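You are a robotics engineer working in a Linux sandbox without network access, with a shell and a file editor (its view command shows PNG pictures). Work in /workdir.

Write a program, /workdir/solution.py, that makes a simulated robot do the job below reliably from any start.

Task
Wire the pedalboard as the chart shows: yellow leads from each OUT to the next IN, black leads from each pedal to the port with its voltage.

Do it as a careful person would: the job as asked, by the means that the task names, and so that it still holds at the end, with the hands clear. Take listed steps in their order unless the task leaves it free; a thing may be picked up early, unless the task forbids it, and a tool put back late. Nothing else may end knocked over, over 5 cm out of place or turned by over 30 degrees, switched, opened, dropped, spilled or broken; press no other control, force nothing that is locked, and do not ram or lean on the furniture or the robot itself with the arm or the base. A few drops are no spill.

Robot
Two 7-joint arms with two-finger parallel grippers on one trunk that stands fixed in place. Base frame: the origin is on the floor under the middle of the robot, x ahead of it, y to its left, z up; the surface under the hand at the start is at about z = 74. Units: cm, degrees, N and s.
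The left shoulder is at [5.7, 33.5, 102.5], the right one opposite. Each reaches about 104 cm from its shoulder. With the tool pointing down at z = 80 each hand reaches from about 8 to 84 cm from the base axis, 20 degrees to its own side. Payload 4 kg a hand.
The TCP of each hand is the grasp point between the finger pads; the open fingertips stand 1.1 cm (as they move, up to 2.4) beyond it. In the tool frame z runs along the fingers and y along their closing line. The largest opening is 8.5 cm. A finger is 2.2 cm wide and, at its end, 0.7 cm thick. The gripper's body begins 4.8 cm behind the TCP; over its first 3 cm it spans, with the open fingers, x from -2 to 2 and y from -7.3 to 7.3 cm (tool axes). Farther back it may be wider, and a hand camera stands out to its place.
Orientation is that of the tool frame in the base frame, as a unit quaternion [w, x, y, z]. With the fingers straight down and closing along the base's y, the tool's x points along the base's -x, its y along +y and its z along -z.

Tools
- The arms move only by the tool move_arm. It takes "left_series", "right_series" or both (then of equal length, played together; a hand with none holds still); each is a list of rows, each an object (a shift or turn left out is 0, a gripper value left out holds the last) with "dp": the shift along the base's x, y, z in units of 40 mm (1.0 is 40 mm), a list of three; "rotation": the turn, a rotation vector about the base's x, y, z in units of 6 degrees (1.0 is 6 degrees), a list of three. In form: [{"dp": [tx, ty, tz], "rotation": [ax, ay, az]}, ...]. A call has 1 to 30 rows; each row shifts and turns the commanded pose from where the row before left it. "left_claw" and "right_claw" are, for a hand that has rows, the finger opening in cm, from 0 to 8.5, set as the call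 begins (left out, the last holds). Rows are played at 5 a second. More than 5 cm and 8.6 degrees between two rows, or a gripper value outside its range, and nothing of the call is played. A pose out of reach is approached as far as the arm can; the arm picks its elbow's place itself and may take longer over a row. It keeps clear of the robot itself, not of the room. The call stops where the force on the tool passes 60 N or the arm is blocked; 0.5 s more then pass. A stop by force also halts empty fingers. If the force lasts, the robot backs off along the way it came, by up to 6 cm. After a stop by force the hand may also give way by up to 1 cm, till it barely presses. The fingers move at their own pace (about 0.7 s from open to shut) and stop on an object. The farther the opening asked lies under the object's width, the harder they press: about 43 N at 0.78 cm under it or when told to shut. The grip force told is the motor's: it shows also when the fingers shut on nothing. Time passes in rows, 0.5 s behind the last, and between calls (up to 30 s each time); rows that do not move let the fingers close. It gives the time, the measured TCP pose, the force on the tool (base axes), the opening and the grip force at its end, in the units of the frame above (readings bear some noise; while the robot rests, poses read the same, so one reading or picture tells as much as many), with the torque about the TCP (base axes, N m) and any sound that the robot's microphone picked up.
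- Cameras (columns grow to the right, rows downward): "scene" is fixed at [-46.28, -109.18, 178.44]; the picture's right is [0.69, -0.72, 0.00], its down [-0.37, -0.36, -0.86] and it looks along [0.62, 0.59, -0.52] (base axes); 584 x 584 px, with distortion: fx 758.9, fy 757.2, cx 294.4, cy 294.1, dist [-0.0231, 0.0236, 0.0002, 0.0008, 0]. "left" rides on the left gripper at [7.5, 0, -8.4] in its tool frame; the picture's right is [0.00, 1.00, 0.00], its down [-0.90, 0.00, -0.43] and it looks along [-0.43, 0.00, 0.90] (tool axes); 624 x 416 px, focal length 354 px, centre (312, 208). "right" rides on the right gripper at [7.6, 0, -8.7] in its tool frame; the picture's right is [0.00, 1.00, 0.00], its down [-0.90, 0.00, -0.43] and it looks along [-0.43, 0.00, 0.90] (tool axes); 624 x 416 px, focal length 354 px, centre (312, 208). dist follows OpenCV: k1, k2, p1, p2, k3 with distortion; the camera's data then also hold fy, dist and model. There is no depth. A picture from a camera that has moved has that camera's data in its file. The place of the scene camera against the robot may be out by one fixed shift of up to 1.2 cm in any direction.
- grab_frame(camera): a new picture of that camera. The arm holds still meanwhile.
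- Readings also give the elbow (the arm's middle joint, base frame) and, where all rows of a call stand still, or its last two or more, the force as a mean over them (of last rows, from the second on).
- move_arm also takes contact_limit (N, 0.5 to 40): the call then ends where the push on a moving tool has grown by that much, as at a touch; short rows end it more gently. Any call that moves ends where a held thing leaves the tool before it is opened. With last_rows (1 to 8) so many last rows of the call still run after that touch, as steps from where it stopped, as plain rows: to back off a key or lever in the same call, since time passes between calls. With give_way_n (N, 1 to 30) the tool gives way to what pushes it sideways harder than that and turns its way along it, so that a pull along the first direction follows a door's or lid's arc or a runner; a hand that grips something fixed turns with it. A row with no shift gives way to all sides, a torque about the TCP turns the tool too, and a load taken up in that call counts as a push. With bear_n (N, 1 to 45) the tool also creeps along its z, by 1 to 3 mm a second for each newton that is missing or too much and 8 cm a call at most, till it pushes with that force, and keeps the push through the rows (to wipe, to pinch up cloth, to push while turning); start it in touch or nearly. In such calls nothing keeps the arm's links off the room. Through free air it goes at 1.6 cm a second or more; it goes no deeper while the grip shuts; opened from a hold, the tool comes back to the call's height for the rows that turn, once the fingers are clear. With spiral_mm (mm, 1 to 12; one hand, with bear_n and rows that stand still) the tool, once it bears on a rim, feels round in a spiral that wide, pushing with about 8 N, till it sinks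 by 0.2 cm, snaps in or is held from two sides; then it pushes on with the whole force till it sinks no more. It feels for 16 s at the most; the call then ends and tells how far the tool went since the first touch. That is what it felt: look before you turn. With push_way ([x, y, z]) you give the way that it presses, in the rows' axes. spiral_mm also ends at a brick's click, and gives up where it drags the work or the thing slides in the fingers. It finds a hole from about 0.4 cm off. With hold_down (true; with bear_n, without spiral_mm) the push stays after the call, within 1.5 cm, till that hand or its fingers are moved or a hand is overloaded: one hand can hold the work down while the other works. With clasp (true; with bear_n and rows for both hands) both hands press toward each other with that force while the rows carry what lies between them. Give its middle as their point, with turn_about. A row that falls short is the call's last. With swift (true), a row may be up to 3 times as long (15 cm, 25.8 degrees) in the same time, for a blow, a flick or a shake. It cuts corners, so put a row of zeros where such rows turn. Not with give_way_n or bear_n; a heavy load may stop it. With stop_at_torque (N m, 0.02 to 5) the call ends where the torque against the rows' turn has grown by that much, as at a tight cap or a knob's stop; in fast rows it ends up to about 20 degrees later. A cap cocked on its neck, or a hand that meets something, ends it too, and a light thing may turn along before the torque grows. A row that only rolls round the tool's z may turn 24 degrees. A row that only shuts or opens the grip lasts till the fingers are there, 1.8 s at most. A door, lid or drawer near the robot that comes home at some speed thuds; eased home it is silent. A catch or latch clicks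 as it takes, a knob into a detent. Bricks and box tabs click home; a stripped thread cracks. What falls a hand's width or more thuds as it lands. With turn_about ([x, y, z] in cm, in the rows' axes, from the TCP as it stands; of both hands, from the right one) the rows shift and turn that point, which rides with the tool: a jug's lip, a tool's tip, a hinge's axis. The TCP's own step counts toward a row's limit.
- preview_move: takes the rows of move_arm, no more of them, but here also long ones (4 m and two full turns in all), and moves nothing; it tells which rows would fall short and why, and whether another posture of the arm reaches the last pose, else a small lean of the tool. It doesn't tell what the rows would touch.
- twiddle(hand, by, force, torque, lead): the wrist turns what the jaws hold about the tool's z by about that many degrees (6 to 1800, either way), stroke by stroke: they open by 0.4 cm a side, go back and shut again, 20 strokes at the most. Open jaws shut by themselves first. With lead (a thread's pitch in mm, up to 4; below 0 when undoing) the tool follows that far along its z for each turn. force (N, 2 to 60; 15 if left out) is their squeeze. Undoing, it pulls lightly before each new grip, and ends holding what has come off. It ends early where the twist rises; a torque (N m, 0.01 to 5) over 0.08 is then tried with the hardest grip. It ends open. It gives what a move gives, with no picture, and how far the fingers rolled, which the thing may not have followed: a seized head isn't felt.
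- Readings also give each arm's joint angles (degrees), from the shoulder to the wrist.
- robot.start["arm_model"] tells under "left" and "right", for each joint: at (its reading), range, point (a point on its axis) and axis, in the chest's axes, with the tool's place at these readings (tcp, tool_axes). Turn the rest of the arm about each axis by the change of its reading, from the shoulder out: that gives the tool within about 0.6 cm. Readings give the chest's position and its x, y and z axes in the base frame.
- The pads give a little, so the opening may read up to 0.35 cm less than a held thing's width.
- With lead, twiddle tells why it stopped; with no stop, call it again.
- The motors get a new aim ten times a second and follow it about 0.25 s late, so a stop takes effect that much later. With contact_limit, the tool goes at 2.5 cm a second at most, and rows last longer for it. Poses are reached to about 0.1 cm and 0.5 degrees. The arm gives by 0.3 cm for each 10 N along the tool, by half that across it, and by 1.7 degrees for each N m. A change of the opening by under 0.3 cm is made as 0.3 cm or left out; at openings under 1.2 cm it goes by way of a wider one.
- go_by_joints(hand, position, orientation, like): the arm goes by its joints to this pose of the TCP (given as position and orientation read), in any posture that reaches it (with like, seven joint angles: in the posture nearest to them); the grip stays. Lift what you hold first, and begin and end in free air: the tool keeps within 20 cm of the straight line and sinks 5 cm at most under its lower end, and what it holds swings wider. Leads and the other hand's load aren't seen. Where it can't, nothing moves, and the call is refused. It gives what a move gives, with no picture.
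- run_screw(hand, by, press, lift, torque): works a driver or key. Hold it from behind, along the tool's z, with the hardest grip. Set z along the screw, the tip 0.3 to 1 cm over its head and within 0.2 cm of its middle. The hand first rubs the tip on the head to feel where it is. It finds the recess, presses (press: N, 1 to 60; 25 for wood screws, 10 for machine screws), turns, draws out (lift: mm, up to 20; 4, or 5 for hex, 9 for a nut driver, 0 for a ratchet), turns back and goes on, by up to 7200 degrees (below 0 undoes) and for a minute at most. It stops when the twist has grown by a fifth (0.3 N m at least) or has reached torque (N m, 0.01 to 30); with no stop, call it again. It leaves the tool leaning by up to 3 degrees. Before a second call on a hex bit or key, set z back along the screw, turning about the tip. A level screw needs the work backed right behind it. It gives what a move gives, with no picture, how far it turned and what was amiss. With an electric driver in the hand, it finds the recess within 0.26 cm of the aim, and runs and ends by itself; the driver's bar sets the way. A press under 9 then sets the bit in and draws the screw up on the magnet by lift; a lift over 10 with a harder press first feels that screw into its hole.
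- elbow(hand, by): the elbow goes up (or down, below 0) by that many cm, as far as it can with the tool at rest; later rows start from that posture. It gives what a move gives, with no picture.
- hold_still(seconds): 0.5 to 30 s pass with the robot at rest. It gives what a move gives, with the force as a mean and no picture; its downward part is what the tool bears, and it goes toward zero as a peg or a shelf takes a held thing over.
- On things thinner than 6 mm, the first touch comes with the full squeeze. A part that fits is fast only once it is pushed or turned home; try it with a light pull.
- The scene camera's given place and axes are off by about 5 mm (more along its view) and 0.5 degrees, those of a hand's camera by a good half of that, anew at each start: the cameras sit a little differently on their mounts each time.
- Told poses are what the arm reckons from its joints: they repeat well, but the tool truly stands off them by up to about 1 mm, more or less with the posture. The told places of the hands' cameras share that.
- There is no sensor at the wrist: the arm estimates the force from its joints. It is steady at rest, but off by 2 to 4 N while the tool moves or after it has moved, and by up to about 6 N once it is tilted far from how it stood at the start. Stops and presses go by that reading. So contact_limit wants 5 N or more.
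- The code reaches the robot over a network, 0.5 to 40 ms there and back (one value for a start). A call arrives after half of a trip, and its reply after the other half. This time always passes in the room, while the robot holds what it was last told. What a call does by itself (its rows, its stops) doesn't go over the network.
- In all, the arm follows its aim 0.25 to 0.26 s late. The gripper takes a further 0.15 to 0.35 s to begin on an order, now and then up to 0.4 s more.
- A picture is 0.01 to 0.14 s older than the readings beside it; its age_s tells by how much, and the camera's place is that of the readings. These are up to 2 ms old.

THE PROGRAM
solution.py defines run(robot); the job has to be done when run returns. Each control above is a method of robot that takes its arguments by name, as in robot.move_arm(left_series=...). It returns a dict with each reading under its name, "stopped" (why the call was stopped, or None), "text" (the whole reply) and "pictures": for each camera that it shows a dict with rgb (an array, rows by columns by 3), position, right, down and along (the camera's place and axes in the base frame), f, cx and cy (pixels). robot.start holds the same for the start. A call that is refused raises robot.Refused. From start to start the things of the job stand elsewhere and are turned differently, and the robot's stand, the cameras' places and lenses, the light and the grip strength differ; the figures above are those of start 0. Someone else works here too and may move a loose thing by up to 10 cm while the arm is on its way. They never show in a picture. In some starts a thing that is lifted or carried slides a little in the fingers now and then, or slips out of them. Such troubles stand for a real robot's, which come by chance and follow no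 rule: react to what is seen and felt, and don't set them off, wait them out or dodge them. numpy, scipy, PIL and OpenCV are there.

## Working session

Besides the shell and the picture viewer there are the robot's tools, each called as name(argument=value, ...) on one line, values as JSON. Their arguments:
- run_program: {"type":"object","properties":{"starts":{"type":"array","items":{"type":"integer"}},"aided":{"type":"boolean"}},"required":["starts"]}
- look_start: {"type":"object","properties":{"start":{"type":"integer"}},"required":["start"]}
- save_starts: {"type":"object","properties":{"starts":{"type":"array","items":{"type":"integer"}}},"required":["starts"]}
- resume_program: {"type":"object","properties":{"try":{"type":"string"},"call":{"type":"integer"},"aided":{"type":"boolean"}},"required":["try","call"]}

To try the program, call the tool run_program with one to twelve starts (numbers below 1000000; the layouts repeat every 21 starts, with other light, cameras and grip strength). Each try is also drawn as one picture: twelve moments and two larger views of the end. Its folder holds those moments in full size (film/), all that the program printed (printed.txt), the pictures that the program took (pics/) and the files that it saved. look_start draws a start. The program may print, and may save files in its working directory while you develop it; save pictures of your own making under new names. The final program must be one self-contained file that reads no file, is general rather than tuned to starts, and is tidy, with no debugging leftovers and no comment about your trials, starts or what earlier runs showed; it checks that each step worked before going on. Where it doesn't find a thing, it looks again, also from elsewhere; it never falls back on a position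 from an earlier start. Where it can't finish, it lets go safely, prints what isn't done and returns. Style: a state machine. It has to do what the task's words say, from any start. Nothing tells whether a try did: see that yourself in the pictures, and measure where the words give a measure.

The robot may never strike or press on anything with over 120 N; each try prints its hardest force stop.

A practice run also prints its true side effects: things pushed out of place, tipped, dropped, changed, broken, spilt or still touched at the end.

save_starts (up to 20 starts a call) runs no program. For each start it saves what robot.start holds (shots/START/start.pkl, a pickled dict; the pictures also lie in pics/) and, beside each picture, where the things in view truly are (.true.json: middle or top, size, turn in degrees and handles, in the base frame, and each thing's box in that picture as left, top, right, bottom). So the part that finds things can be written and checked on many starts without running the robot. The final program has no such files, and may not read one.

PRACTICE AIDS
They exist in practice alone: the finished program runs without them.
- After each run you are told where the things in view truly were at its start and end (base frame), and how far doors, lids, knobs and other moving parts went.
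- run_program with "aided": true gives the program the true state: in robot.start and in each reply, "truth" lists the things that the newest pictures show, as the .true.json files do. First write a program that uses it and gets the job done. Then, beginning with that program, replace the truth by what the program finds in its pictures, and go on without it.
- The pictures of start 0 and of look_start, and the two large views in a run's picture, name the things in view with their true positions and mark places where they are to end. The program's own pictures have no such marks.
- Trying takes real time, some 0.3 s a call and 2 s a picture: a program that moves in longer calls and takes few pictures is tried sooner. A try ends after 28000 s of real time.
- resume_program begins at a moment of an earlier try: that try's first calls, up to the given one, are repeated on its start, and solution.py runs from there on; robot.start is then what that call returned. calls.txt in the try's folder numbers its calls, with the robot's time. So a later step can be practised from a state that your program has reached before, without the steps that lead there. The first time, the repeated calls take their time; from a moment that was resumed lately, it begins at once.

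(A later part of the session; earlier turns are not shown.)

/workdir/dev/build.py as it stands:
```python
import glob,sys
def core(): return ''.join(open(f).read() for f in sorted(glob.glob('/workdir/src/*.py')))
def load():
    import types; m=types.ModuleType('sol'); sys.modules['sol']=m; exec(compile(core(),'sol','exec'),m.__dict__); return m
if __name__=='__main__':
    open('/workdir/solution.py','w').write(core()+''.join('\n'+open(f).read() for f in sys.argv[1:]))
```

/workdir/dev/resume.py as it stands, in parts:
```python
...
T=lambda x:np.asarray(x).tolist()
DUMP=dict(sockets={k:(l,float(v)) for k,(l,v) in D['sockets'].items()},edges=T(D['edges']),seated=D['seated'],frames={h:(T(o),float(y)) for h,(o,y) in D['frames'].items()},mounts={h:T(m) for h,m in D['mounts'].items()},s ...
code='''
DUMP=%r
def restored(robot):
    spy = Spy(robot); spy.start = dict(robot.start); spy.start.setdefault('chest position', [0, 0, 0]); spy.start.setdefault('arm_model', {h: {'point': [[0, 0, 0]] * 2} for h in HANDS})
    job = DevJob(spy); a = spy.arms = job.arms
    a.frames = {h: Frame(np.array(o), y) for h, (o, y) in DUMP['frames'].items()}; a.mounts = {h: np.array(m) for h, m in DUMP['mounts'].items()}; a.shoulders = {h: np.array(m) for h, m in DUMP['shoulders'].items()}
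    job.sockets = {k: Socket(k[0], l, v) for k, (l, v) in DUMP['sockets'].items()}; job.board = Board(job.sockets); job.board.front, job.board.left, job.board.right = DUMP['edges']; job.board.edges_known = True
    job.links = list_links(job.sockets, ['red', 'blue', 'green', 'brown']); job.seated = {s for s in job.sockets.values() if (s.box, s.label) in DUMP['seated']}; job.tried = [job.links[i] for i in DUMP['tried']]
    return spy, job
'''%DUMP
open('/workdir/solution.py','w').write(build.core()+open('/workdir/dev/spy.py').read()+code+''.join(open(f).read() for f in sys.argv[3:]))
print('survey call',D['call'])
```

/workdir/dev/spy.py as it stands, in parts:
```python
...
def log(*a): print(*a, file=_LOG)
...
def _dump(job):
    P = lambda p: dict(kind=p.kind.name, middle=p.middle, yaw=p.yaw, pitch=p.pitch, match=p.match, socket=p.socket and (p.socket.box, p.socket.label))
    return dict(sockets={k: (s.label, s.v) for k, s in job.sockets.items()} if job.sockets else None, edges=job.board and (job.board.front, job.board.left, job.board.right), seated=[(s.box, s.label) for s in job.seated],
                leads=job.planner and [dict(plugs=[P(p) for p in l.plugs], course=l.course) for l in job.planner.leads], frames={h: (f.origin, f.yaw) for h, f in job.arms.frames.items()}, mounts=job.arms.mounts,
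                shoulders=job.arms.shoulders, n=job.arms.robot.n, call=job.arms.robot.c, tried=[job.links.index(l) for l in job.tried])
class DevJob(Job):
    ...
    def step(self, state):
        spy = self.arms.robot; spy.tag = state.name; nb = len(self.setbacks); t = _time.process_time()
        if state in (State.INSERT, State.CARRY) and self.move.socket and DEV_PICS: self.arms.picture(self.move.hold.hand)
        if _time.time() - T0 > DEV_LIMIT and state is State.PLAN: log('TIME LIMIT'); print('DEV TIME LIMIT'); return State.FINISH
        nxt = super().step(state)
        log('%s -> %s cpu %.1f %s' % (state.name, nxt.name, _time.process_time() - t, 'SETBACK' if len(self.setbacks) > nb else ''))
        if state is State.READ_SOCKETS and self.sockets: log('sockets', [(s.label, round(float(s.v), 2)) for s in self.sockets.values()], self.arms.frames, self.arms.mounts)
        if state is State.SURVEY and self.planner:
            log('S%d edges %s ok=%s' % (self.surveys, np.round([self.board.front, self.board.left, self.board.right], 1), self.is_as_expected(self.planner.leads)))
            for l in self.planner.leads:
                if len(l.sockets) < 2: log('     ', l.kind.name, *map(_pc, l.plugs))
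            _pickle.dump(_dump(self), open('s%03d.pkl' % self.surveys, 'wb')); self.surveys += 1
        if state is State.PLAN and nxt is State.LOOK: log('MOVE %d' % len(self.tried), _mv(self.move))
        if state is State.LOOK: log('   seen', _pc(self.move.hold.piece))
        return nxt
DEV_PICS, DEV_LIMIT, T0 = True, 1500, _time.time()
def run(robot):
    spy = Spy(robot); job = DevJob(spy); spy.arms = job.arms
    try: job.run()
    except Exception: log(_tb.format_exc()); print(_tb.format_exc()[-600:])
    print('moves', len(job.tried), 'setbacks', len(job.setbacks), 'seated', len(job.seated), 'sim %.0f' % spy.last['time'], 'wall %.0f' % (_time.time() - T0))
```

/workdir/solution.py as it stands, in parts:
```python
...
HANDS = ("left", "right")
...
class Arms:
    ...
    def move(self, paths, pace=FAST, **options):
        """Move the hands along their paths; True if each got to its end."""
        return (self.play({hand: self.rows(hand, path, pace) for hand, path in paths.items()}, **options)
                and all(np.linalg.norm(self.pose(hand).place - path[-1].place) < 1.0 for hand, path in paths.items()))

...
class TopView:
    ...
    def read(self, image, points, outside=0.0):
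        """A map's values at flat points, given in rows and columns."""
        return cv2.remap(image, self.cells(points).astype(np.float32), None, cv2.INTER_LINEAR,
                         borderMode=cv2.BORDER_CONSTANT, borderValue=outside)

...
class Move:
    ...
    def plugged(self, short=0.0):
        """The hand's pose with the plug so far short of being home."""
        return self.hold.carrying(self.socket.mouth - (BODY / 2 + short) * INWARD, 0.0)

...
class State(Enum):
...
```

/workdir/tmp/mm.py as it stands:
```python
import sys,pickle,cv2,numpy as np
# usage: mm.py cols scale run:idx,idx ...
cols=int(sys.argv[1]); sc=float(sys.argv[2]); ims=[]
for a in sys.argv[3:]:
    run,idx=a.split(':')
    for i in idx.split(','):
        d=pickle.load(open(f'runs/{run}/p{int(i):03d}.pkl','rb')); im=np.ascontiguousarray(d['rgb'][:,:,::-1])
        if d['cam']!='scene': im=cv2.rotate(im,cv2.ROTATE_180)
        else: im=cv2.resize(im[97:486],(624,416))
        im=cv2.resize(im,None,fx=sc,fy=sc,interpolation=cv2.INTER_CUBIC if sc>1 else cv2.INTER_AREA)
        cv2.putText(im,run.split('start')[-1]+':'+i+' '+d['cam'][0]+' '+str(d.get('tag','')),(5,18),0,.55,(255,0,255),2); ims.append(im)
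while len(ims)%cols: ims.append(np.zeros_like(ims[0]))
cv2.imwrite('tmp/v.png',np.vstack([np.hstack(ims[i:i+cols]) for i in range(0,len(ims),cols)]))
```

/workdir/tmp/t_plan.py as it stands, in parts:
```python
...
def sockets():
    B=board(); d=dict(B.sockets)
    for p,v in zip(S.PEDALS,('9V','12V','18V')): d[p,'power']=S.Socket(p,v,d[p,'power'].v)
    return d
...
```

```bash
cd /workdir; python3 - <<'E'
s=open('dev/spy.py').read()
s=s.replace("seated=[(s.box, s.label) for s in job.seated],","plugged={(s.box, s.label): float(x) for s, x in job.plugged.items()},")
s=s.replace("shoulders=job.arms.shoulders, n=","arm_model=job.arms.robot.start['arm_model'], chest=job.arms.robot.start['chest position'], n=")
s=s.replace("tried=[job.links.index(l) for l in job.tried])","tried=[l and job.links.index(l) for l in job.tried])")
s=s.replace("if state in (State.INSERT, State.CARRY) and self.move.socket and DEV_PICS","if state in (State.ENTER,) and self.move.socket and DEV_PICS")
s=s.replace("        if state is State.LOOK: log(","        if state is State.INSPECT: log('   plugged', {str(s): round(float(x), 2) for s, x in self.plugged.items() if x}, len(self.plugged))\n        if state is State.LOOK: log(")
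s=s.replace("True, 1500, _time.time()","True, 6000, _time.time()")
s=s.replace("'seated', len(job.seated)","'plugged', len(job.plugged), 'open', len(job.open_links)")
open('dev/spy.py','w').write(s)
s=open('dev/resume.py').read()
s=s.replace("seated=D['seated']","plugged=D['plugged']").replace("shoulders={h:T(m) for h,m in D['shoulders'].items()}","arm_model={h:{k:T(x) for k,x in D['arm_model'][h].items()} for h in ('left','right')},chest=T(D['chest'])")
s=s.replace("spy.start.setdefault('chest position', [0, 0, 0]); spy.start.setdefault('arm_model', {h: {'point': [[0, 0, 0]] * 2} for h in HANDS})","spy.start['chest position'] = DUMP['chest']; spy.start['arm_model'] = DUMP['arm_model']")
s=s.replace("; a.shoulders = {h: np.array(m) for h, m in DUMP['shoulders'].items()}","")
s=s.replace("job.seated = {s for s in job.sockets.values() if (s.box, s.label) in DUMP['seated']}; job.tried = [job.links[i] for i in DUMP['tried']]","job.plugged = {next(s for s in job.sockets.values() if (s.box, s.label) == k): x for k, x in DUMP['plugged'].items()}; job.tried = [None if i is None else job.links[i] for i in DUMP['tried']]")
open('dev/resume.py','w').write(s)
E
python3 dev/build.py dev/spy.py; python3 -m py_compile solution.py; python3 -m pyflakes solution.py 2>/dev/null | head; cat tmp/t_plan.py; ls runs | tail -5; ls shots/0; nproc
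```

```text
from dat import *
import time,types
st=pickle.load(open('shots/1/start.pkl','rb'))
def mv(m): p=m.hold.piece; return '%s %s %s %s y%.0f tilt%.0f turn%.0f roll%.0f -> %s %s' % (m.hold.hand, p.kind.name, type(p).__name__,p.middle.round(1),p.yaw, m.hold.tilt, m.hold.turn, m.hold.roll, m.socket or 'lay', ' '.join('(%.0f %.0f y%.0f)' % (p[0], p[1], y) for p, y in m.stations))
def sockets():
    B=board(); d=dict(B.sockets)
    for p,v in zip(S.PEDALS,('9V','12V','18V')): d[p,'power']=S.Socket(p,v,d[p,'power'].v)
    return d
if __name__=='__main__':
  for run in R8:
    so=sockets(); B=S.Board(so); P=calpics(run,'post'); B.find_edges(P); B.right=-62
    V=[S.TopView(p,B,(-8,p.eye[1]),(15,47)) for p in P]
    L=[l for k in S.KINDS for l in S.find_leads(V,k,[],[])]
    A=S.Arms(types.SimpleNamespace(start=st)); F,M=pickle.load(open(f'/workdir/runs/{run}/cal.pkl','rb')); A.frames={h:S.Frame(*F[h]) for h in F}
    links=S.list_links(so,['red','blue','green','brown']); pl=S.Planner(A,B,L,[]); t=time.time()
    print(run); ms=list(pl.moves(links,True)); last=None
    for i,m in enumerate(ms):
        if i%5==0 and i<=25: print('   ',mv(m))
    print('   %.1f s'%(time.time()-t),len(ms))
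  print([str(l) for l in links])
011_start9
012_start9
013_start9
014_start9
015_start9
pics
start.pkl
2
```

run_program(starts=[0,1,4,6], aided=true)

```text
start 0: the program ran to its end; ended at 2237 s after 1558 calls; force stops 0; side effects: none; picture: runs/016_start0/film.png
truly, at the start (base frame, cm): patch lead middle [53.7, 21.0, 74.4]; patch plug middle [55.0, 38.3, 74.7], turned -4.0 degrees; patch plug middle [52.5, 3.7, 74.7], turned -4.0 degrees; patch lead middle [68.0, 26.3, 74.4]; patch plug middle [68.9, 43.6, 74.7], turned -3.0 degrees; patch plug middle [67.1, 8.9, 74.7], turned -3.0 degrees; patch lead middle [63.7, 23.3, 74.4]; patch plug middle [64.8, 40.6, 74.7], turned -4.0 degrees; patch plug middle [62.6, 6.0, 74.7], turned -4.0 degrees; power lead middle [67.6, -20.1, 74.3]; power plug middle [66.8, -1.7, 74.5], turned 0.0 degrees; power plug middle [65.9, -38.2, 74.6], turned -19.0 degrees; power lead middle [68.5, -35.3, 74.3]; power plug middle [68.8, -16.8, 74.6], turned 1.0 degrees; power plug middle [68.2, -53.9, 74.5], turned -1.0 degrees; power lead middle [62.8, -23.7, 74.3]
truly, at the end (base frame, cm): patch lead middle [53.7, 21.0, 74.4]; patch plug middle [55.0, 38.3, 74.7], turned -4.0 degrees; patch plug middle [52.5, 3.7, 74.7], turned -4.0 degrees; patch lead middle [60.1, -0.1, 74.4]; patch plug middle [60.3, 17.2, 74.7], turned -1.0 degrees; patch plug middle [60.3, -17.5, 74.7], turned 1.0 degrees; patch lead middle [62.1, -43.5, 75.0]; patch plug middle [61.5, -26.2, 74.7], turned 1.0 degrees; patch plug middle [61.4, -60.8, 74.7], turned -7.0 degrees; power lead middle [50.5, -38.8, 68.3]; power plug middle [47.4, -37.9, 52.0], turned 4.0 degrees; power plug middle [62.2, -45.1, 74.9], turned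 50.0 degrees; power lead middle [58.4, -47.5, 74.8]; power plug middle [50.6, -33.2, 74.6], turned -166.0 degrees; power plug middle [53.7, -60.9, 74.6], turned 121.0 degrees; power lead middle [58.9, -35.0, 74.3]
Not done: yellow lead between blue OUT and green IN.
Not done: yellow lead between red OUT and blue IN.
Not done: black lead between red 9V and grey 9V.
Not done: black lead between blue 12V and grey 12V.
Not done: black lead between grey 18V and green 18V.
Not done: yellow lead between green OUT and brown IN.
moves 71 setbacks 0 plugged 0 open 6 sim 2237 wall 3307

start 1: the program ran to its end; ended at 1622 s after 1160 calls; force stops 0; side effects: none; picture: runs/016_start1/film.png
truly, at the start (base frame, cm): patch lead middle [68.3, 5.5, 74.4]; patch plug middle [69.2, 22.9, 74.7], turned -3.0 degrees; patch plug middle [66.9, -11.7, 74.7], turned -8.0 degrees; patch lead middle [64.5, 16.8, 74.8]; patch plug middle [67.3, 33.8, 74.7], turned -15.0 degrees; patch plug middle [64.9, -0.6, 74.7], turned 7.0 degrees; patch lead middle [59.4, 15.2, 74.4]; patch plug middle [57.1, 32.4, 74.7], turned 8.0 degrees; patch plug middle [61.7, -2.0, 74.7], turned 8.0 degrees; power lead middle [60.8, -38.5, 74.3]; power plug middle [65.4, -20.5, 74.5], turned -15.0 degrees; power plug middle [54.8, -56.1, 74.5], turned -21.0 degrees; power lead middle [58.7, -29.2, 74.5]; power plug middle [56.5, -10.9, 74.5], turned 3.0 degrees; power plug middle [61.7, -47.5, 74.6], turned 6.0 degrees; power lead middle [57.3, -29.8, 74.3]
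truly, at the end (base frame, cm): patch lead middle [68.3, 5.5, 74.4]; patch plug middle [69.2, 22.9, 74.7], turned -3.0 degrees; patch plug middle [66.9, -11.7, 74.7], turned -8.0 degrees; patch lead middle [61.6, 30.4, 74.4]; patch plug middle [58.2, 47.5, 74.7], turned 13.0 degrees; patch plug middle [64.1, 13.3, 74.7], turned 7.0 degrees; patch lead middle [55.9, -48.3, 74.5]; patch plug middle [55.7, -31.0, 74.7], turned 0.0 degrees; patch plug middle [55.8, -65.7, 74.7], turned -1.0 degrees; power lead middle [57.5, -36.8, 74.3]; power plug middle [59.5, -18.4, 74.5], turned -3.0 degrees; power plug middle [55.3, -55.3, 74.6], turned -6.0 degrees; power lead middle [53.7, -16.3, 74.3]; power plug middle [54.7, 2.3, 74.6], turned -3.0 degrees; power plug middle [52.8, -34.8, 74.6], turned -3.0 degrees; power lead middle [62.2, -16.2, 74.5]
Not done: yellow lead between blue OUT and green IN.
Not done: yellow lead between red OUT and blue IN.
Not done: black lead between red 9V and grey 9V.
Not done: black lead between blue 12V and grey 12V.
Not done: black lead between grey 18V and green 18V.
Not done: yellow lead between green OUT and brown IN.
moves 71 setbacks 0 plugged 0 open 6 sim 1622 wall 2172

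start 4: the program ran to its end; ended at 1532 s after 1152 calls; force stops 0; side effects: none; picture: runs/016_start4/film.png
truly, at the start (base frame, cm): patch lead middle [54.0, 14.7, 74.4]; patch plug middle [53.8, 32.1, 74.7], turned 1.0 degrees; patch plug middle [54.3, -2.6, 74.7], turned 1.0 degrees; patch lead middle [59.6, 16.3, 74.4]; patch plug middle [59.8, 33.7, 74.7], turned -1.0 degrees; patch plug middle [59.3, -1.0, 74.7], turned -1.0 degrees; patch lead middle [65.9, 16.7, 74.4]; patch plug middle [68.1, 33.9, 74.7], turned -7.0 degrees; patch plug middle [63.7, -0.5, 74.7], turned -7.0 degrees; power lead middle [55.6, -30.6, 74.3]; power plug middle [54.9, -12.0, 74.6], turned 2.0 degrees; power plug middle [56.2, -49.1, 74.6], turned 2.0 degrees; power lead middle [63.4, -38.1, 74.4]; power plug middle [67.8, -20.1, 74.5], turned -6.0 degrees; power plug middle [58.4, -56.0, 74.5], turned -13.0 degrees; power lead middle [63.6, -33.6, 74.3]
truly, at the end (base frame, cm): patch lead middle [54.0, 14.5, 74.4]; patch plug middle [53.8, 31.9, 74.7], turned 2.0 degrees; patch plug middle [54.0, -2.8, 74.7], turned -1.0 degrees; patch lead middle [53.0, -49.8, 74.4]; patch plug middle [53.6, -32.5, 74.7], turned -2.0 degrees; patch plug middle [52.6, -67.1, 74.7], turned -1.0 degrees; patch lead middle [59.9, -10.8, 74.4]; patch plug middle [61.4, 6.5, 74.7], turned -5.0 degrees; patch plug middle [58.6, -28.1, 74.7], turned -4.0 degrees; power lead middle [55.5, -30.6, 74.3]; power plug middle [55.4, -12.1, 74.6], turned -3.0 degrees; power plug middle [56.2, -49.2, 74.6], turned 2.0 degrees; power lead middle [62.1, -42.4, 74.4]; power plug middle [66.8, -24.5, 74.6], turned -14.0 degrees; power plug middle [56.9, -60.2, 74.6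], turned -19.0 degrees; power lead middle [62.5, -43.5, 74.3]
Not done: yellow lead between blue OUT and green IN.
Not done: yellow lead between red OUT and blue IN.
Not done: black lead between red 9V and grey 9V.
Not done: black lead between blue 12V and grey 12V.
Not done: black lead between grey 18V and green 18V.
Not done: yellow lead between green OUT and brown IN.
moves 71 setbacks 0 plugged 0 open 6 sim 1532 wall 1957

start 6: the program ran to its end; ended at 1618 s after 1149 calls; force stops 0; side effects: none; picture: runs/016_start6/film.png
truly, at the start (base frame, cm): patch lead middle [26.6, 51.4, 74.4]; patch plug middle [14.7, 64.0, 74.7], turned 43.0 degrees; patch plug middle [38.5, 38.8, 74.7], turned 43.0 degrees; patch lead middle [33.6, 50.6, 74.4]; patch plug middle [21.5, 63.0, 74.7], turned 44.0 degrees; patch plug middle [45.8, 38.2, 74.7], turned 44.0 degrees; patch lead middle [37.0, 59.1, 74.4]; patch plug middle [24.4, 71.1, 74.7], turned 46.0 degrees; patch plug middle [49.5, 47.1, 74.7], turned 46.0 degrees; power lead middle [73.2, 17.9, 74.3]; power plug middle [60.3, 31.3, 74.6], turned 44.0 degrees; power plug middle [86.0, 4.5, 74.6], turned 44.0 degrees; power lead middle [57.9, 18.5, 74.3]; power plug middle [46.4, 33.1, 74.6], turned 39.0 degrees; power plug middle [69.9, 4.3, 74.6], turned 44.0 degrees; power lead middle [60.5, 16.6, 74.4]
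truly, at the end (base frame, cm): patch lead middle [26.6, 51.4, 74.4]; patch plug middle [14.7, 64.0, 74.7], turned 43.0 degrees; patch plug middle [38.5, 38.8, 74.7], turned 43.0 degrees; patch lead middle [74.0, 10.3, 74.5]; patch plug middle [61.5, 22.3, 74.7], turned 44.0 degrees; patch plug middle [86.8, -1.4, 74.7], turned 48.0 degrees; patch lead middle [47.6, 40.9, 74.6]; patch plug middle [35.5, 53.3, 74.7], turned -135.0 degrees; patch plug middle [59.4, 28.2, 74.7], turned -137.0 degrees; power lead middle [73.0, 13.2, 74.3]; power plug middle [62.6, 28.7, 74.6], turned 33.0 degrees; power plug middle [83.2, -2.2, 74.6], turned 33.0 degrees; power lead middle [57.9, 18.5, 74.3]; power plug middle [46.4, 33.1, 74.6], turned 39.0 degrees; power plug middle [69.9, 4.3, 74.6], turned 44.0 degrees; power lead middle [60.5, 16.6, 74.4]
Not done: yellow lead between blue OUT and green IN.
Not done: yellow lead between red OUT and blue IN.
Not done: black lead between red 9V and grey 9V.
Not done: black lead between blue 12V and grey 12V.
Not done: black lead between grey 18V and green 18V.
Not done: yellow lead between green OUT and brown IN.
moves 71 setbacks 1 plugged 0 open 6 sim 1618 wall 2064
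```

```bash
cd /workdir; python3 tmp/lg.py 016_start4 | head -24; python3 tmp/lg.py 016_start1 | head -16
```

```text
MOVE 1 right black Plug(-12.42 -49.20 0.55 y-103 p0 m0.92) tilt0 -> lay (-14 -53 y-105)
MOVE 2 right black Plug(-4.67 -45.19 0.55 y-82 p0 m0.94) tilt0 -> lay (-10 -55 y-92)
MOVE 3 right yellow Plug(-11.50 6.81 0.70 y-91 p0 m0.98) tilt0 -> lay (-18 -59 y-92)
MOVE 4 left yellow Plug(-6.99 7.25 0.70 y-97 p0 m0.98) tilt0 -> lay (-12 5 y-105)
MOVE 5 right yellow Plug(-12.27 5.09 0.70 y-105 p0 m0.98) tilt0 -> lay (-12 -13 y-99)
MOVE 6 right yellow Plug(-11.96 -12.84 0.70 y-98 p0 m0.97) tilt0 -> lay (-12 -16 y-98)
MOVE 7 right yellow Plug(-12.06 -15.81 0.70 y-98 p0 m0.97) tilt0 -> lay (-12 -19 y-97)
MOVE 8 left yellow Plug(-7.96 13.50 0.70 y82 p0 m0.98) tilt0 -> lay (-10 16 y88)
MOVE 9 right yellow Plug(-11.90 -17.02 0.70 y-92 p0 m0.97) tilt0 -> lay (-12 -20 y-92)
MOVE 10 left yellow Plug(-10.87 12.17 0.70 y87 p0 m0.97) tilt0 -> lay (-10 16 y87)
MOVE 11 left yellow Plug(-10.87 15.59 0.70 y88 p0 m0.98) tilt0 -> lay (-12 19 y90)
MOVE 12 right yellow Plug(-12.13 -13.98 0.70 y-90 p0 m0.97) tilt0 -> lay (-12 -17 y-90)
MOVE 13 left yellow Plug(-12.21 15.22 0.70 y89 p0 m0.98) tilt0 -> lay (-9 16 y85)
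MOVE 14 right yellow Plug(-12.11 -16.89 0.70 y-96 p0 m0.96) tilt0 -> lay (-12 -20 y-94)
MOVE 15 left yellow Plug(-9.37 12.22 0.70 y85 p0 m0.98) tilt0 -> lay (-12 14 y90)
MOVE 16 left yellow Plug(-12.28 14.19 0.70 y90 p0 m0.97) tilt0 -> lay (-10 17 y87)
MOVE 17 right yellow Plug(-12.10 -15.34 0.70 y-93 p0 m0.97) tilt0 -> lay (-12 -19 y-92)
MOVE 18 left yellow Plug(-10.83 13.75 0.70 y87 p0 m0.97) tilt0 -> lay (-10 17 y87)
MOVE 19 right yellow Plug(-12.03 -15.44 0.70 y-93 p0 m0.97) tilt0 -> lay (-12 -19 y-92)
MOVE 20 left yellow Plug(-10.93 13.60 0.70 y87 p0 m0.98) tilt0 -> lay (-8 14 y82)
MOVE 21 left yellow Plug(-7.84 14.12 0.70 y84 p0 m0.98) tilt0 -> lay (-10 16 y87)
MOVE 22 left yellow Plug(-10.83 15.60 0.70 y88 p0 m0.98) tilt0 -> lay (-12 19 y90)
MOVE 23 right yellow Plug(-11.93 -13.87 0.70 y-91 p0 m0.97) tilt0 -> lay (-12 -17 y-89)
MOVE 24 left yellow Plug(-12.25 15.25 0.70 y90 p0 m0.98) tilt0 -> lay (-9 16 y85)
MOVE 1 right black Plug(-15.95 -49.44 0.55 y-111 p0 m0.93) tilt0 -> lay (-16 -54 y-105)
MOVE 2 left yellow Plug(-3.59 39.39 0.70 y73 p0 m0.99) tilt0 -> lay (-13 53 y101)
MOVE 3 right black Plug(-15.90 -41.62 0.55 y-87 p0 m0.93) tilt0 -> lay (-7 -54 y-85)
MOVE 4 left yellow Plug(-9.03 5.52 0.70 y-82 p0 m0.98) tilt0 -> lay (-12 3 y-87)
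MOVE 5 left yellow Plug(-11.59 3.22 0.70 y-87 p0 m0.98) tilt0 -> lay (-9 2 y-83)
MOVE 6 right yellow Plug(-8.65 1.79 0.70 y-82 p0 m0.98) tilt0 -> lay (-9 -1 y-83)
MOVE 7 right yellow Plug(-8.47 -1.18 0.70 y-82 p0 m0.98) tilt0 -> lay (-9 -4 y-84)
MOVE 8 right yellow Plug(-8.62 -4.25 0.70 y-84 p0 m0.98) tilt0 -> lay (-15 -58 y-91)
MOVE 9 left black Plug(-14.33 -4.85 0.55 y93 p0 m0.95) tilt0 -> lay (-13 27 y92)
MOVE 10 right black Piece(-9.26 -4.62 0.17 y-79 p0 m1.00) tilt0 -> lay (-9 -33 y-87)
MOVE 11 left black Plug(-10.34 -0.51 0.55 y97 p0 m0.94) tilt0 -> lay (-13 38 y93)
MOVE 12 right black Piece(-14.16 5.33 0.17 y-94 p0 m1.00) tilt0 -> lay (-18 -24 y-93)
MOVE 13 left black Plug(-12.73 0.43 0.55 y102 p0 m0.95) tilt0 -> lay (-10 20 y94)
MOVE 14 right black Plug(-7.71 -16.98 0.55 y-86 p0 m0.94) tilt0 -> lay (-9 -28 y-89)
MOVE 15 left black Plug(-9.25 8.74 0.55 y91 p0 m0.92) tilt0 -> lay (-9 12 y90)
MOVE 16 right black Plug(-8.76 -24.79 0.55 y-90 p0 m0.95) tilt0 -> lay (-9 -28 y-90)
```

```bash
cd /workdir; grep -c preview runs/016_start4/log.txt; grep -n -A12 '^S12 ' runs/016_start4/log.txt | cut -c1-250; grep -n '^PLAN' runs/016_start4/log.txt | sed -n '1,20p' | tr '\n' ' '; cat tmp/dat.py
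```

```text
0
407:S12 edges [-21.   56.9 -62.5] ok=True
408-      yellow Plug(-12.21 15.22 0.70 y89 p0 m0.98) Plug(-12.09 -17.39 0.70 y-89 p0 m0.97)
409-      yellow Plug(-17.05 37.61 0.70 y92 p0 m0.97) Plug(-16.82 4.92 0.70 y-91 p0 m0.98)
410-      yellow Plug(-17.23 -26.77 0.70 y88 p0 m0.96) Plug(-18.11 -59.32 0.70 y-91 p0 m0.98)
411-      black Plug(-14.54 -42.43 0.55 y-87 p0 m0.93) Plug(-15.38 -5.42 0.55 y87 p0 m0.93)
412-      black Plug(-10.30 -55.17 0.55 y-96 p0 m0.92) Plug(-7.62 -18.26 0.55 y90 p0 m0.92)
413-      black Plug(-13.84 -53.38 0.55 y-109 p0 m0.90) Plug(-3.96 -17.79 0.55 y76 p0 m0.89)
414-PLAN -> LOOK cpu 0.2 
415-MOVE 13 left yellow Plug(-12.21 15.22 0.70 y89 p0 m0.98) tilt0 turn-0 roll0 -> lay (-9 16 y85) (-9 16 y85)
416-   #222 t=309.1 move l[-19.25 15.17 15.5 ] [89 0 0] op2.24 F[3 -1 1] q[4 43 -43 84 -149 -65 -142] r[-28.63 -37.4 36.06] [0 5 0] op2.24 F[1 -1 0] q[-77 23 -84 89 -157 -84 -8]   
417-   #223 pic 64 left LOOK 
418-   #224 t=310.5 move l[-12.16 15.09 9.44] [90 0 0] op2.24 F[0 -1 0] q[6 55 -40 72 -144 -66 -138] r[-28.64 -37.39 36.07] [0 5 0] op2.24 F[0 -1 0] q[-78 23 -85 90 -157 -83 -7]   
419-   #225 pic 65 left LOOK 
41:PLAN -> LOOK cpu 0.2  72:PLAN -> LOOK cpu 0.2  103:PLAN -> LOOK cpu 0.2  134:PLAN -> LOOK cpu 0.1  165:PLAN -> LOOK cpu 0.3  196:PLAN -> LOOK cpu 0.2  227:PLAN -> LOOK cpu 0.2  258:PLAN -> LOOK cpu 0.2  289:PLAN -> LOOK cpu 0.2  320:PLAN -> LOOK cpu 0.2  351:PLAN -> LOOK cpu 0.2  383:PLAN -> LOOK cpu 0.3  414:PLAN -> LOOK cpu 0.2  445:PLAN -> LOOK cpu 0.2  476:PLAN -> LOOK cpu 0.2  507:PLAN -> LOOK cpu 0.2  537:PLAN -> LOOK cpu 0.3  568:PLAN -> LOOK cpu 0.3  599:PLAN -> LOOK cpu 0.3  630:PLAN -> LOOK cpu 0.2  import sys; sys.path.insert(0,'/workdir/dev'); import build; S=build.load()
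import pickle,glob,numpy as np,cv2
np.set_printoptions(suppress=True,linewidth=200,precision=2)
def raw(run,i): return pickle.load(open(f'/workdir/runs/{run}/p{i:03d}.pkl','rb'))
def pic(d):
    if d['cam']=='scene': return None
    p=S.Picture(d['cam'],d,d['reading'][d['cam']+'_opening'],S.Frame(*d['frame']),d['mount']); p.d=d; return p
def pics(run,tag=None):
    D=[pickle.load(open(f,'rb')) for f in sorted(glob.glob(f'/workdir/runs/{run}/p[0-9]*.pkl'))]
    return [pic(d) for d in D if d['cam']!='scene' and (tag is None or d['tag']==tag)]
R8=['008_start%d'%s for s in (1,4,6,9,11,14,15,17)]
def calpics(run,tag):
    F,M=pickle.load(open(f'/workdir/runs/{run}/cal.pkl','rb')); P=pics(run,tag)
    for p in P: p.frame=S.Frame(*F[p.hand]); p.locate(p.frame,M[p.hand])
    return P
def board():
    V=dict(zip([(p,l) for p in S.PEDALS[:2] for l in('IN','power','OUT')]+[('grey',l) for l in('9V','18V','12V')]+[('green',l) for l in('IN','power','OUT')]+[('brown','IN')],[28.9,25.8,22.7,16.9,13.8,10.7,3.8,0,-3.8,-10.7,-13.8,-16.9,-24.2]))
    return S.Board({k:S.Socket(k[0],k[1],v) for k,v in V.items()})
def draw(view,leads,extra=()):
    im=(view.picture.sample(view.picture.rgb,view.points)*np.where(view.valid,1,.6)[...,None]).astype(np.uint8).copy()
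    C=lambda p:tuple(int(x) for x in view.cells(view.flatten(np.asarray(p,float))).round())
    for p in extra: cv2.circle(im,C(p.middle),4,(255,255,255),1)
    for i,l in enumerate(leads):
        col=[(255,0,0),(0,160,0),(0,0,255)][i%3]
        for a,b in zip(l.course,l.course[1:]): cv2.line(im,C(a),C(b),col,1)
        for p in l.plugs: cv2.line(im,C(p.rear),C(p.tip),col,1); cv2.circle(im,C(p.tip),3,col,-1)
    return np.ascontiguousarray(im[::-1,::-1])
def truth_plugs(p):
    out=[]
    for t in p.d['truth'] or []:
        if 'plug' in t['name']: out.append((S.PATCH if 'patch' in t['name'] else S.POWER,np.array(t['centre']),t['yaw']+90,t['tilt']))
    return out
```

```bash
cd /workdir; python3 - <<'E'
import json,glob
f=glob.glob('shots/0/pics/*scene*.true.json')[0]; T=json.load(open(f))
T=T if isinstance(T,list) else T.get('things',T)
for t in T: print({k:v for k,v in t.items() if k not in('box',)})
E
ls shots; grep -m1 '^sockets' runs/016_start6/log.txt | cut -c1-700; grep -m1 '^sockets' runs/016_start0/log.txt | cut -c1-600
```

```text
{'name': 'patch lead', 'centre': [53.7, 21.0, 74.4], 'corners': [[54.8, 34.9, 74.7], [52.7, 7.0, 74.7], [52.7, 7.0, 74.7], [54.8, 34.9, 74.7]], 'top_z': 74.7}
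{'name': 'patch plug', 'centre': [55.0, 38.3, 74.7], 'size': [1.4, 1.4, 7.1], 'yaw': -4.0, 'tilt': 90, 'foot_top_z': [74.0, 75.4]}
{'name': 'patch plug', 'centre': [52.5, 3.7, 74.7], 'size': [1.4, 1.4, 7.1], 'yaw': -4.0, 'tilt': 90, 'foot_top_z': [74.0, 75.4]}
{'name': 'patch lead', 'centre': [68.0, 26.3, 74.4], 'corners': [[68.8, 40.2, 74.7], [67.2, 12.3, 74.7], [67.2, 12.3, 74.7], [68.8, 40.2, 74.7]], 'top_z': 74.7}
{'name': 'patch plug', 'centre': [68.9, 43.6, 74.7], 'size': [1.4, 1.4, 7.1], 'yaw': -3.0, 'tilt': 90, 'foot_top_z': [74.0, 75.4]}
{'name': 'patch plug', 'centre': [67.1, 8.9, 74.7], 'size': [1.4, 1.4, 7.1], 'yaw': -3.0, 'tilt': 90, 'foot_top_z': [74.0, 75.4]}
{'name': 'patch lead', 'centre': [63.7, 23.3, 74.4], 'corners': [[64.6, 37.3, 74.7], [62.8, 9.4, 74.7], [62.8, 9.4, 74.7], [64.6, 37.3, 74.7]], 'top_z': 74.7}
{'name': 'patch plug', 'centre': [64.8, 40.6, 74.7], 'size': [1.4, 1.4, 7.1], 'yaw': -4.0, 'tilt': 90, 'foot_top_z': [74.0, 75.4]}
{'name': 'patch plug', 'centre': [62.6, 6.0, 74.7], 'size': [1.4, 1.4, 7.1], 'yaw': -4.0, 'tilt': 90, 'foot_top_z': [74.0, 75.4]}
{'name': 'power lead', 'centre': [67.6, -20.1, 74.3], 'corners': [[66.8, -4.0, 74.5], [66.8, -4.0, 74.5], [66.7, -36.0, 74.6], [66.7, -36.0, 74.6]], 'top_z': 74.7}
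{'name': 'power plug', 'centre': [66.8, -1.7, 74.5], 'size': [1.1, 1.1, 5.0], 'yaw': 0.0, 'tilt': 90, 'foot_top_z': [73.9, 75.2]}
{'name': 'power plug', 'centre': [65.9, -38.2, 74.6], 'size': [1.1, 1.1, 5.0], 'yaw': -19.0, 'tilt': 88, 'foot_top_z': [73.8, 75.3]}
{'name': 'power lead', 'centre': [68.5, -35.3, 74.3], 'corners': [[68.8, -19.1, 74.7], [68.8, -19.1, 74.7], [68.2, -51.6, 74.5], [68.2, -51.6, 74.5]], 'top_z': 74.7}
{'name': 'power plug', 'centre': [68.8, -16.8, 74.6], 'size': [1.1, 1.1, 5.0], 'yaw': 1.0, 'tilt': 88, 'foot_top_z': [73.8, 75.4]}
{'name': 'power plug', 'centre': [68.2, -53.9, 74.5], 'size': [1.1, 1.1, 5.0], 'yaw': -1.0, 'tilt': 90, 'foot_top_z': [73.9, 75.2]}
{'name': 'power lead', 'centre': [62.8, -23.7, 74.3], 'corners': [[62.0, -7.5, 74.5], [62.0, -7.5, 74.5], [63.6, -39.9, 74.5], [63.6, -39.9, 74.5]], 'top_z': 74.5}
0
1
10
11
12
13
14
15
16
17
18
19
2
20
3
4
5
6
7
8
9
sockets [('IN', 40.36), ('OUT', 34.16), ('9V', 37.27), ('IN', 28.36), ('OUT', 22.16), ('12V', 25.26), ('IN', 0.71), ('OUT', -5.49), ('18V', -2.4), ('9V', 15.24), ('12V', 7.61), ('18V', 11.43), ('IN', -12.7)] {'left': Frame(origin=array([63.49, 36.61, 74.15]), yaw=np.float64(44.90277264186737)), 'right': Frame(origin=array([63.52, 36.6 , 73.98]), yaw=np.float64(44.843530994572745))} {'left': array([-0.12,  0.1 , -0.11, -0.24, -0.11,  0.05]), 'right': array([-0.07,  0.29, -0.38,  0.29, -0.35, -0.18])}
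sockets [('IN', 28.68), ('OUT', 22.48), ('9V', 25.58), ('IN', 16.66), ('OUT', 10.46), ('12V', 13.56), ('IN', -10.95), ('OUT', -17.15), ('18V', -14.05), ('9V', 3.54), ('12V', -4.05), ('18V', -0.26), ('IN', -24.44)] {'left': Frame(origin=array([70.6 , -2.16, 73.95]), yaw=np.float64(0.04173782977301984)), 'right': Frame(origin=array([70.87, -2.24, 74.02]), yaw=np.float64(-0.08908364201526954))} {'left': array([ 0.04, -0.14, -1.12,  0.19,  0.01, -0.07]), 'right': array([ 0.09, -0.15,  0.5 ,  0.15,  0.08, -0.16])}
```

```bash
cd /workdir; python3 tmp/lg.py 016_start0 | head -14; python3 tmp/lg.py 016_start6 | head -24; grep -c 'ok=False' runs/016_start*/log.txt; grep -h '^SURVEY' runs/016_start4/log.txt | head -10 | tr '\n' ' '
```

```text
MOVE 1 right black Plug(-2.60 -51.67 0.55 y-91 p0 m0.95) tilt0 -> lay (-16 -58 y-110)
MOVE 2 right black Plug(-3.98 -3.91 0.55 y91 p0 m0.91) tilt0 roll-12 -> lay (-17 -15 y90)
MOVE 3 right black Piece(-8.43 -17.73 0.17 y-87 p0 m1.00) tilt0 -> lay (-16 -29 y-90)
     S3 edges [-21.   57.5 -62.3] ok=False
MOVE 4 right black Piece(-10.51 -30.97 0.17 y16 p0 m1.00) tilt0 -> lay (-14 -36 y-90)
     S4 edges [-21.   57.5 -62.3] ok=False
MOVE 5 right yellow Plug(-8.12 9.31 0.70 y-93 p0 m0.98) tilt-12 -> lay (-9 -58 y-91)
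     S5 edges [-21.   57.5 -62.3] ok=False
MOVE 6 left yellow Plug(-3.67 12.32 0.70 y-93 p0 m0.97) tilt0 roll12 -> lay (-15 5 y-110)
     S6 edges [-21.   57.5 -62.3] ok=False
MOVE 7 left yellow Piece(-13.57 9.33 0.27 y-106 p0 m1.00) tilt0 -> lay (-15 -1 y-107)
     S7 edges [-21.   57.5 -62.3] ok=False
MOVE 8 left yellow Plug(-16.57 -5.32 0.70 y-104 p0 m0.98) tilt0 -> lay (-14 -7 y-101)
     S8 edges [-21.   57.5 -62.3] ok=False
MOVE 1 left black Plug(-6.53 -38.39 0.55 y-91 p0 m0.94) tilt-44 turn180 -> lay (-13 -41 y-101)
MOVE 2 left yellow Piece(-11.04 22.95 0.27 y-97 p0 m1.00) tilt24 -> lay (-10 -34 y-90)
     GRASP -> LET_GO cpu 0.0 SETBACK
MOVE 3 left yellow Piece(-11.13 18.89 0.27 y-91 p0 m1.00) tilt-44 turn180 -> lay (-10 -38 y-90)
MOVE 4 left yellow Piece(-2.99 46.42 0.27 y-94 p0 m1.00) tilt0 -> lay (-7 46 y-90)
MOVE 5 left yellow Piece(-5.16 31.88 0.27 y-77 p0 m1.00) tilt0 -> lay (-7 29 y-90)
MOVE 6 left yellow Plug(-6.30 14.45 0.70 y-84 p0 m0.98) tilt0 -> lay (-7 11 y-89)
MOVE 7 left yellow Plug(-7.16 11.25 0.70 y-89 p0 m0.98) tilt0 -> lay (-9 8 y-91)
MOVE 8 left yellow Plug(-8.84 8.10 0.70 y-92 p0 m0.98) tilt0 -> lay (-10 5 y-94)
MOVE 9 left yellow Plug(-10.33 5.15 0.70 y-95 p0 m0.98) tilt0 -> lay (-9 2 y-91)
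MOVE 10 left yellow Plug(-8.43 2.53 0.70 y-92 p0 m0.97) tilt0 -> lay (-9 -1 y-91)
MOVE 11 left yellow Plug(-8.50 -0.44 0.70 y-93 p0 m0.97) tilt0 -> lay (-12 -1 y-96)
MOVE 12 left yellow Plug(-11.57 -0.53 0.70 y-97 p0 m0.97) tilt0 -> lay (-9 -2 y-91)
MOVE 13 left yellow Plug(-8.52 -2.04 0.70 y-93 p0 m0.98) tilt0 -> lay (-13 -2 y-99)
MOVE 14 left yellow Plug(-13.07 -1.97 0.70 y-100 p0 m0.97) tilt0 -> lay (-9 -2 y-91)
MOVE 15 left yellow Plug(-8.49 -2.11 0.70 y-91 p0 m0.98) tilt12 -> lay (-13 -2 y-99)
MOVE 16 left yellow Plug(-13.02 -2.11 0.70 y-100 p0 m0.97) tilt0 -> lay (-9 -2 y-91)
MOVE 17 left yellow Plug(-8.58 -1.93 0.70 y-92 p0 m0.98) tilt0 -> lay (-13 -2 y-99)
MOVE 18 left yellow Plug(-12.99 -1.94 0.70 y-100 p0 m0.97) tilt0 -> lay (-9 -2 y-91)
MOVE 19 left yellow Plug(-8.56 -2.06 0.70 y-91 p0 m0.98) tilt0 -> lay (-13 -2 y-98)
MOVE 20 left yellow Plug(-12.91 -2.03 0.70 y-99 p0 m0.97) tilt0 -> lay (-9 -2 y-91)
MOVE 21 left yellow Plug(-8.53 -2.02 0.70 y-92 p0 m0.98) tilt0 -> lay (-13 -2 y-98)
MOVE 22 left yellow Plug(-13.03 -1.98 0.70 y-101 p0 m0.97) tilt0 -> lay (-9 -2 y-90)
MOVE 23 left yellow Plug(-8.48 -1.87 0.70 y-93 p0 m0.98) tilt0 -> lay (-13 -2 y-98)
runs/016_start0/log.txt:68
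runs/016_start1/log.txt:0
runs/016_start4/log.txt:0
runs/016_start6/log.txt:0
SURVEY -> PLAN cpu 1.3  SURVEY -> PLAN cpu 1.4  SURVEY -> PLAN cpu 1.4  SURVEY -> PLAN cpu 1.3  SURVEY -> PLAN cpu 1.3  SURVEY -> PLAN cpu 1.4  SURVEY -> PLAN cpu 1.6  SURVEY -> PLAN cpu 1.4  SURVEY -> PLAN cpu 1.4  SURVEY -> PLAN cpu 1.3  Exception ignored on flushing sys.stdout:
BrokenPipeError: [Errno 32] Broken pipe
```

```bash
cd /workdir; python3 tmp/lg.py 016_start0 2-4 | grep -v ' move \|t=' | cut -c1-200; grep 'SURVEY$\|SURVEY ' runs/016_start0/log.txt | grep pic | head -16 | cut -c1-60 | tr '\n' ' '
```

```text
MOVE 2 right black Plug(-3.98 -3.91 0.55 y91 p0 m0.91) tilt0 turn-0 roll-12 -> lay (-17 -15 y90) (-17 -15 y90)
#46 pic 20 right LOOK
#48 pic 21 right LOOK
   seen Plug(-3.83 -3.95 0.55 y91 p0 m0.88)
#58 pic 22 left SURVEY
#59 pic 23 right SURVEY
S2 edges [-21.   57.5 -62.3] ok=True
      yellow Plug(-8.14 9.31 0.70 y-94 p0 m0.98) Plug(-6.14 41.78 0.70 y87 p0 m0.97)
      yellow Plug(-18.24 6.95 0.70 y-94 p0 m0.98) Plug(-15.88 39.43 0.70 y86 p0 m0.97)
      yellow Plug(-3.70 12.22 0.70 y-94 p0 m0.97) Plug(-1.96 44.72 0.70 y87 p0 m0.97)
      black Plug(-4.18 -38.39 0.55 y-105 p0 m0.85) Plug(-8.82 -3.06 0.55 y93 p0 m0.96)
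      black Plug(-20.05 -12.14 0.55 y147 p0 m0.95) Plug(-5.47 -41.42 0.55 y-111 p0 m0.84)
      black Plug(-16.67 -57.20 0.55 y-122 p0 m0.94) Plug(-3.41 -24.33 0.55 y93 p0 m0.83)
MOVE 3 right black Piece(-8.43 -17.73 0.17 y-87 p0 m1.00) tilt0 turn0 roll0 -> lay (-16 -28 y-90) (-16 -29 y-90)
#62 pic 24 right LOOK
#64 pic 25 right LOOK
   seen Piece(-8.45 -17.67 0.18 y-89 p0 m0.97)
#74 pic 26 left SURVEY
#75 pic 27 right SURVEY
#77 pic 28 left SURVEY
#78 pic 29 right SURVEY
#80 pic 30 left SURVEY
#81 pic 31 right SURVEY
S3 edges [-21.   57.5 -62.3] ok=False
      yellow Plug(-18.24 6.91 0.70 y-94 p0 m0.97) Plug(-15.89 39.40 0.70 y86 p0 m0.98)
      yellow Plug(-6.12 41.76 0.70 y87 p0 m0.98) Plug(-8.17 9.30 0.70 y-94 p0 m0.98)
      yellow Plug(-1.96 44.71 0.70 y87 p0 m0.98) Plug(-3.71 12.23 0.70 y-93 p0 m0.97)
      black Plug(-16.76 -57.13 0.55 y-134 p0 m0.95) Plug(-6.48 -24.84 0.55 y81 p0 m0.96)
      black Plug(-4.60 -47.45 0.55 y-68 p0 m0.92) Plug(-14.13 -14.77 0.55 y78 p0 m0.95)
      black Plug(-4.76 -39.45 0.55 y-83 p0 m0.86) Plug(-13.36 -12.95 0.17 y73 p0 m0.00)
MOVE 4 right black Piece(-10.51 -30.97 0.17 y16 p0 m1.00) tilt0 turn-0 roll0 -> lay (-14 -36 y-90) (-14 -36 y-90)
#84 pic 32 right LOOK
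#86 pic 33 right LOOK
   seen Piece(-10.89 -30.67 0.93 y2 p-11 m0.97)
#96 pic 34 left SURVEY
#97 pic 35 right SURVEY
#99 pic 36 left SURVEY
#100 pic 37 right SURVEY
#102 pic 38 left SURVEY
#103 pic 39 right SURVEY
S4 edges [-21.   57.5 -62.3] ok=False
      yellow Plug(-15.88 39.45 0.70 y86 p0 m0.98) Plug(-18.23 6.89 0.70 y-94 p0 m0.98)
      yellow Plug(-6.11 41.81 0.70 y87 p0 m0.97) Plug(-8.12 9.31 0.70 y-93 p0 m0.98)
      yellow Plug(-1.95 44.76 0.70 y87 p0 m0.98) Plug(-3.67 12.30 0.70 y-93 p0 m0.98)
      black Plug(-14.09 -14.96 0.55 y90 p0 m0.96) Plug(-4.57 -49.69 0.55 y-60 p0 m0.96)
      black Plug(-16.91 -58.72 0.55 y-148 p0 m0.95) Plug(-20.03 -31.11 0.55 y105 p0 m0.95)
   #25 pic 14 left SURVEY     #26 pic 15 right SURVEY     #42 pic 18 left SURVEY     #43 pic 19 right SURVEY     #58 pic 22 left SURVEY     #59 pic 23 right SURVEY     #74 pic 26 left SURVEY     #75 pic 27 right SURVEY     #77 pic 28 left SURVEY     #78 pic 29 right SURVEY     #80 pic 30 left SURVEY     #81 pic 31 right SURVEY     #96 pic 34 left SURVEY     #97 pic 35 right SURVEY     #99 pic 36 left SURVEY     #100 pic 37 right SURVEY  
```

```bash
cd /workdir; python3 tmp/mm.py 2 1 016_start0:15,19,23,27,35
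```

```text
(no output)
```

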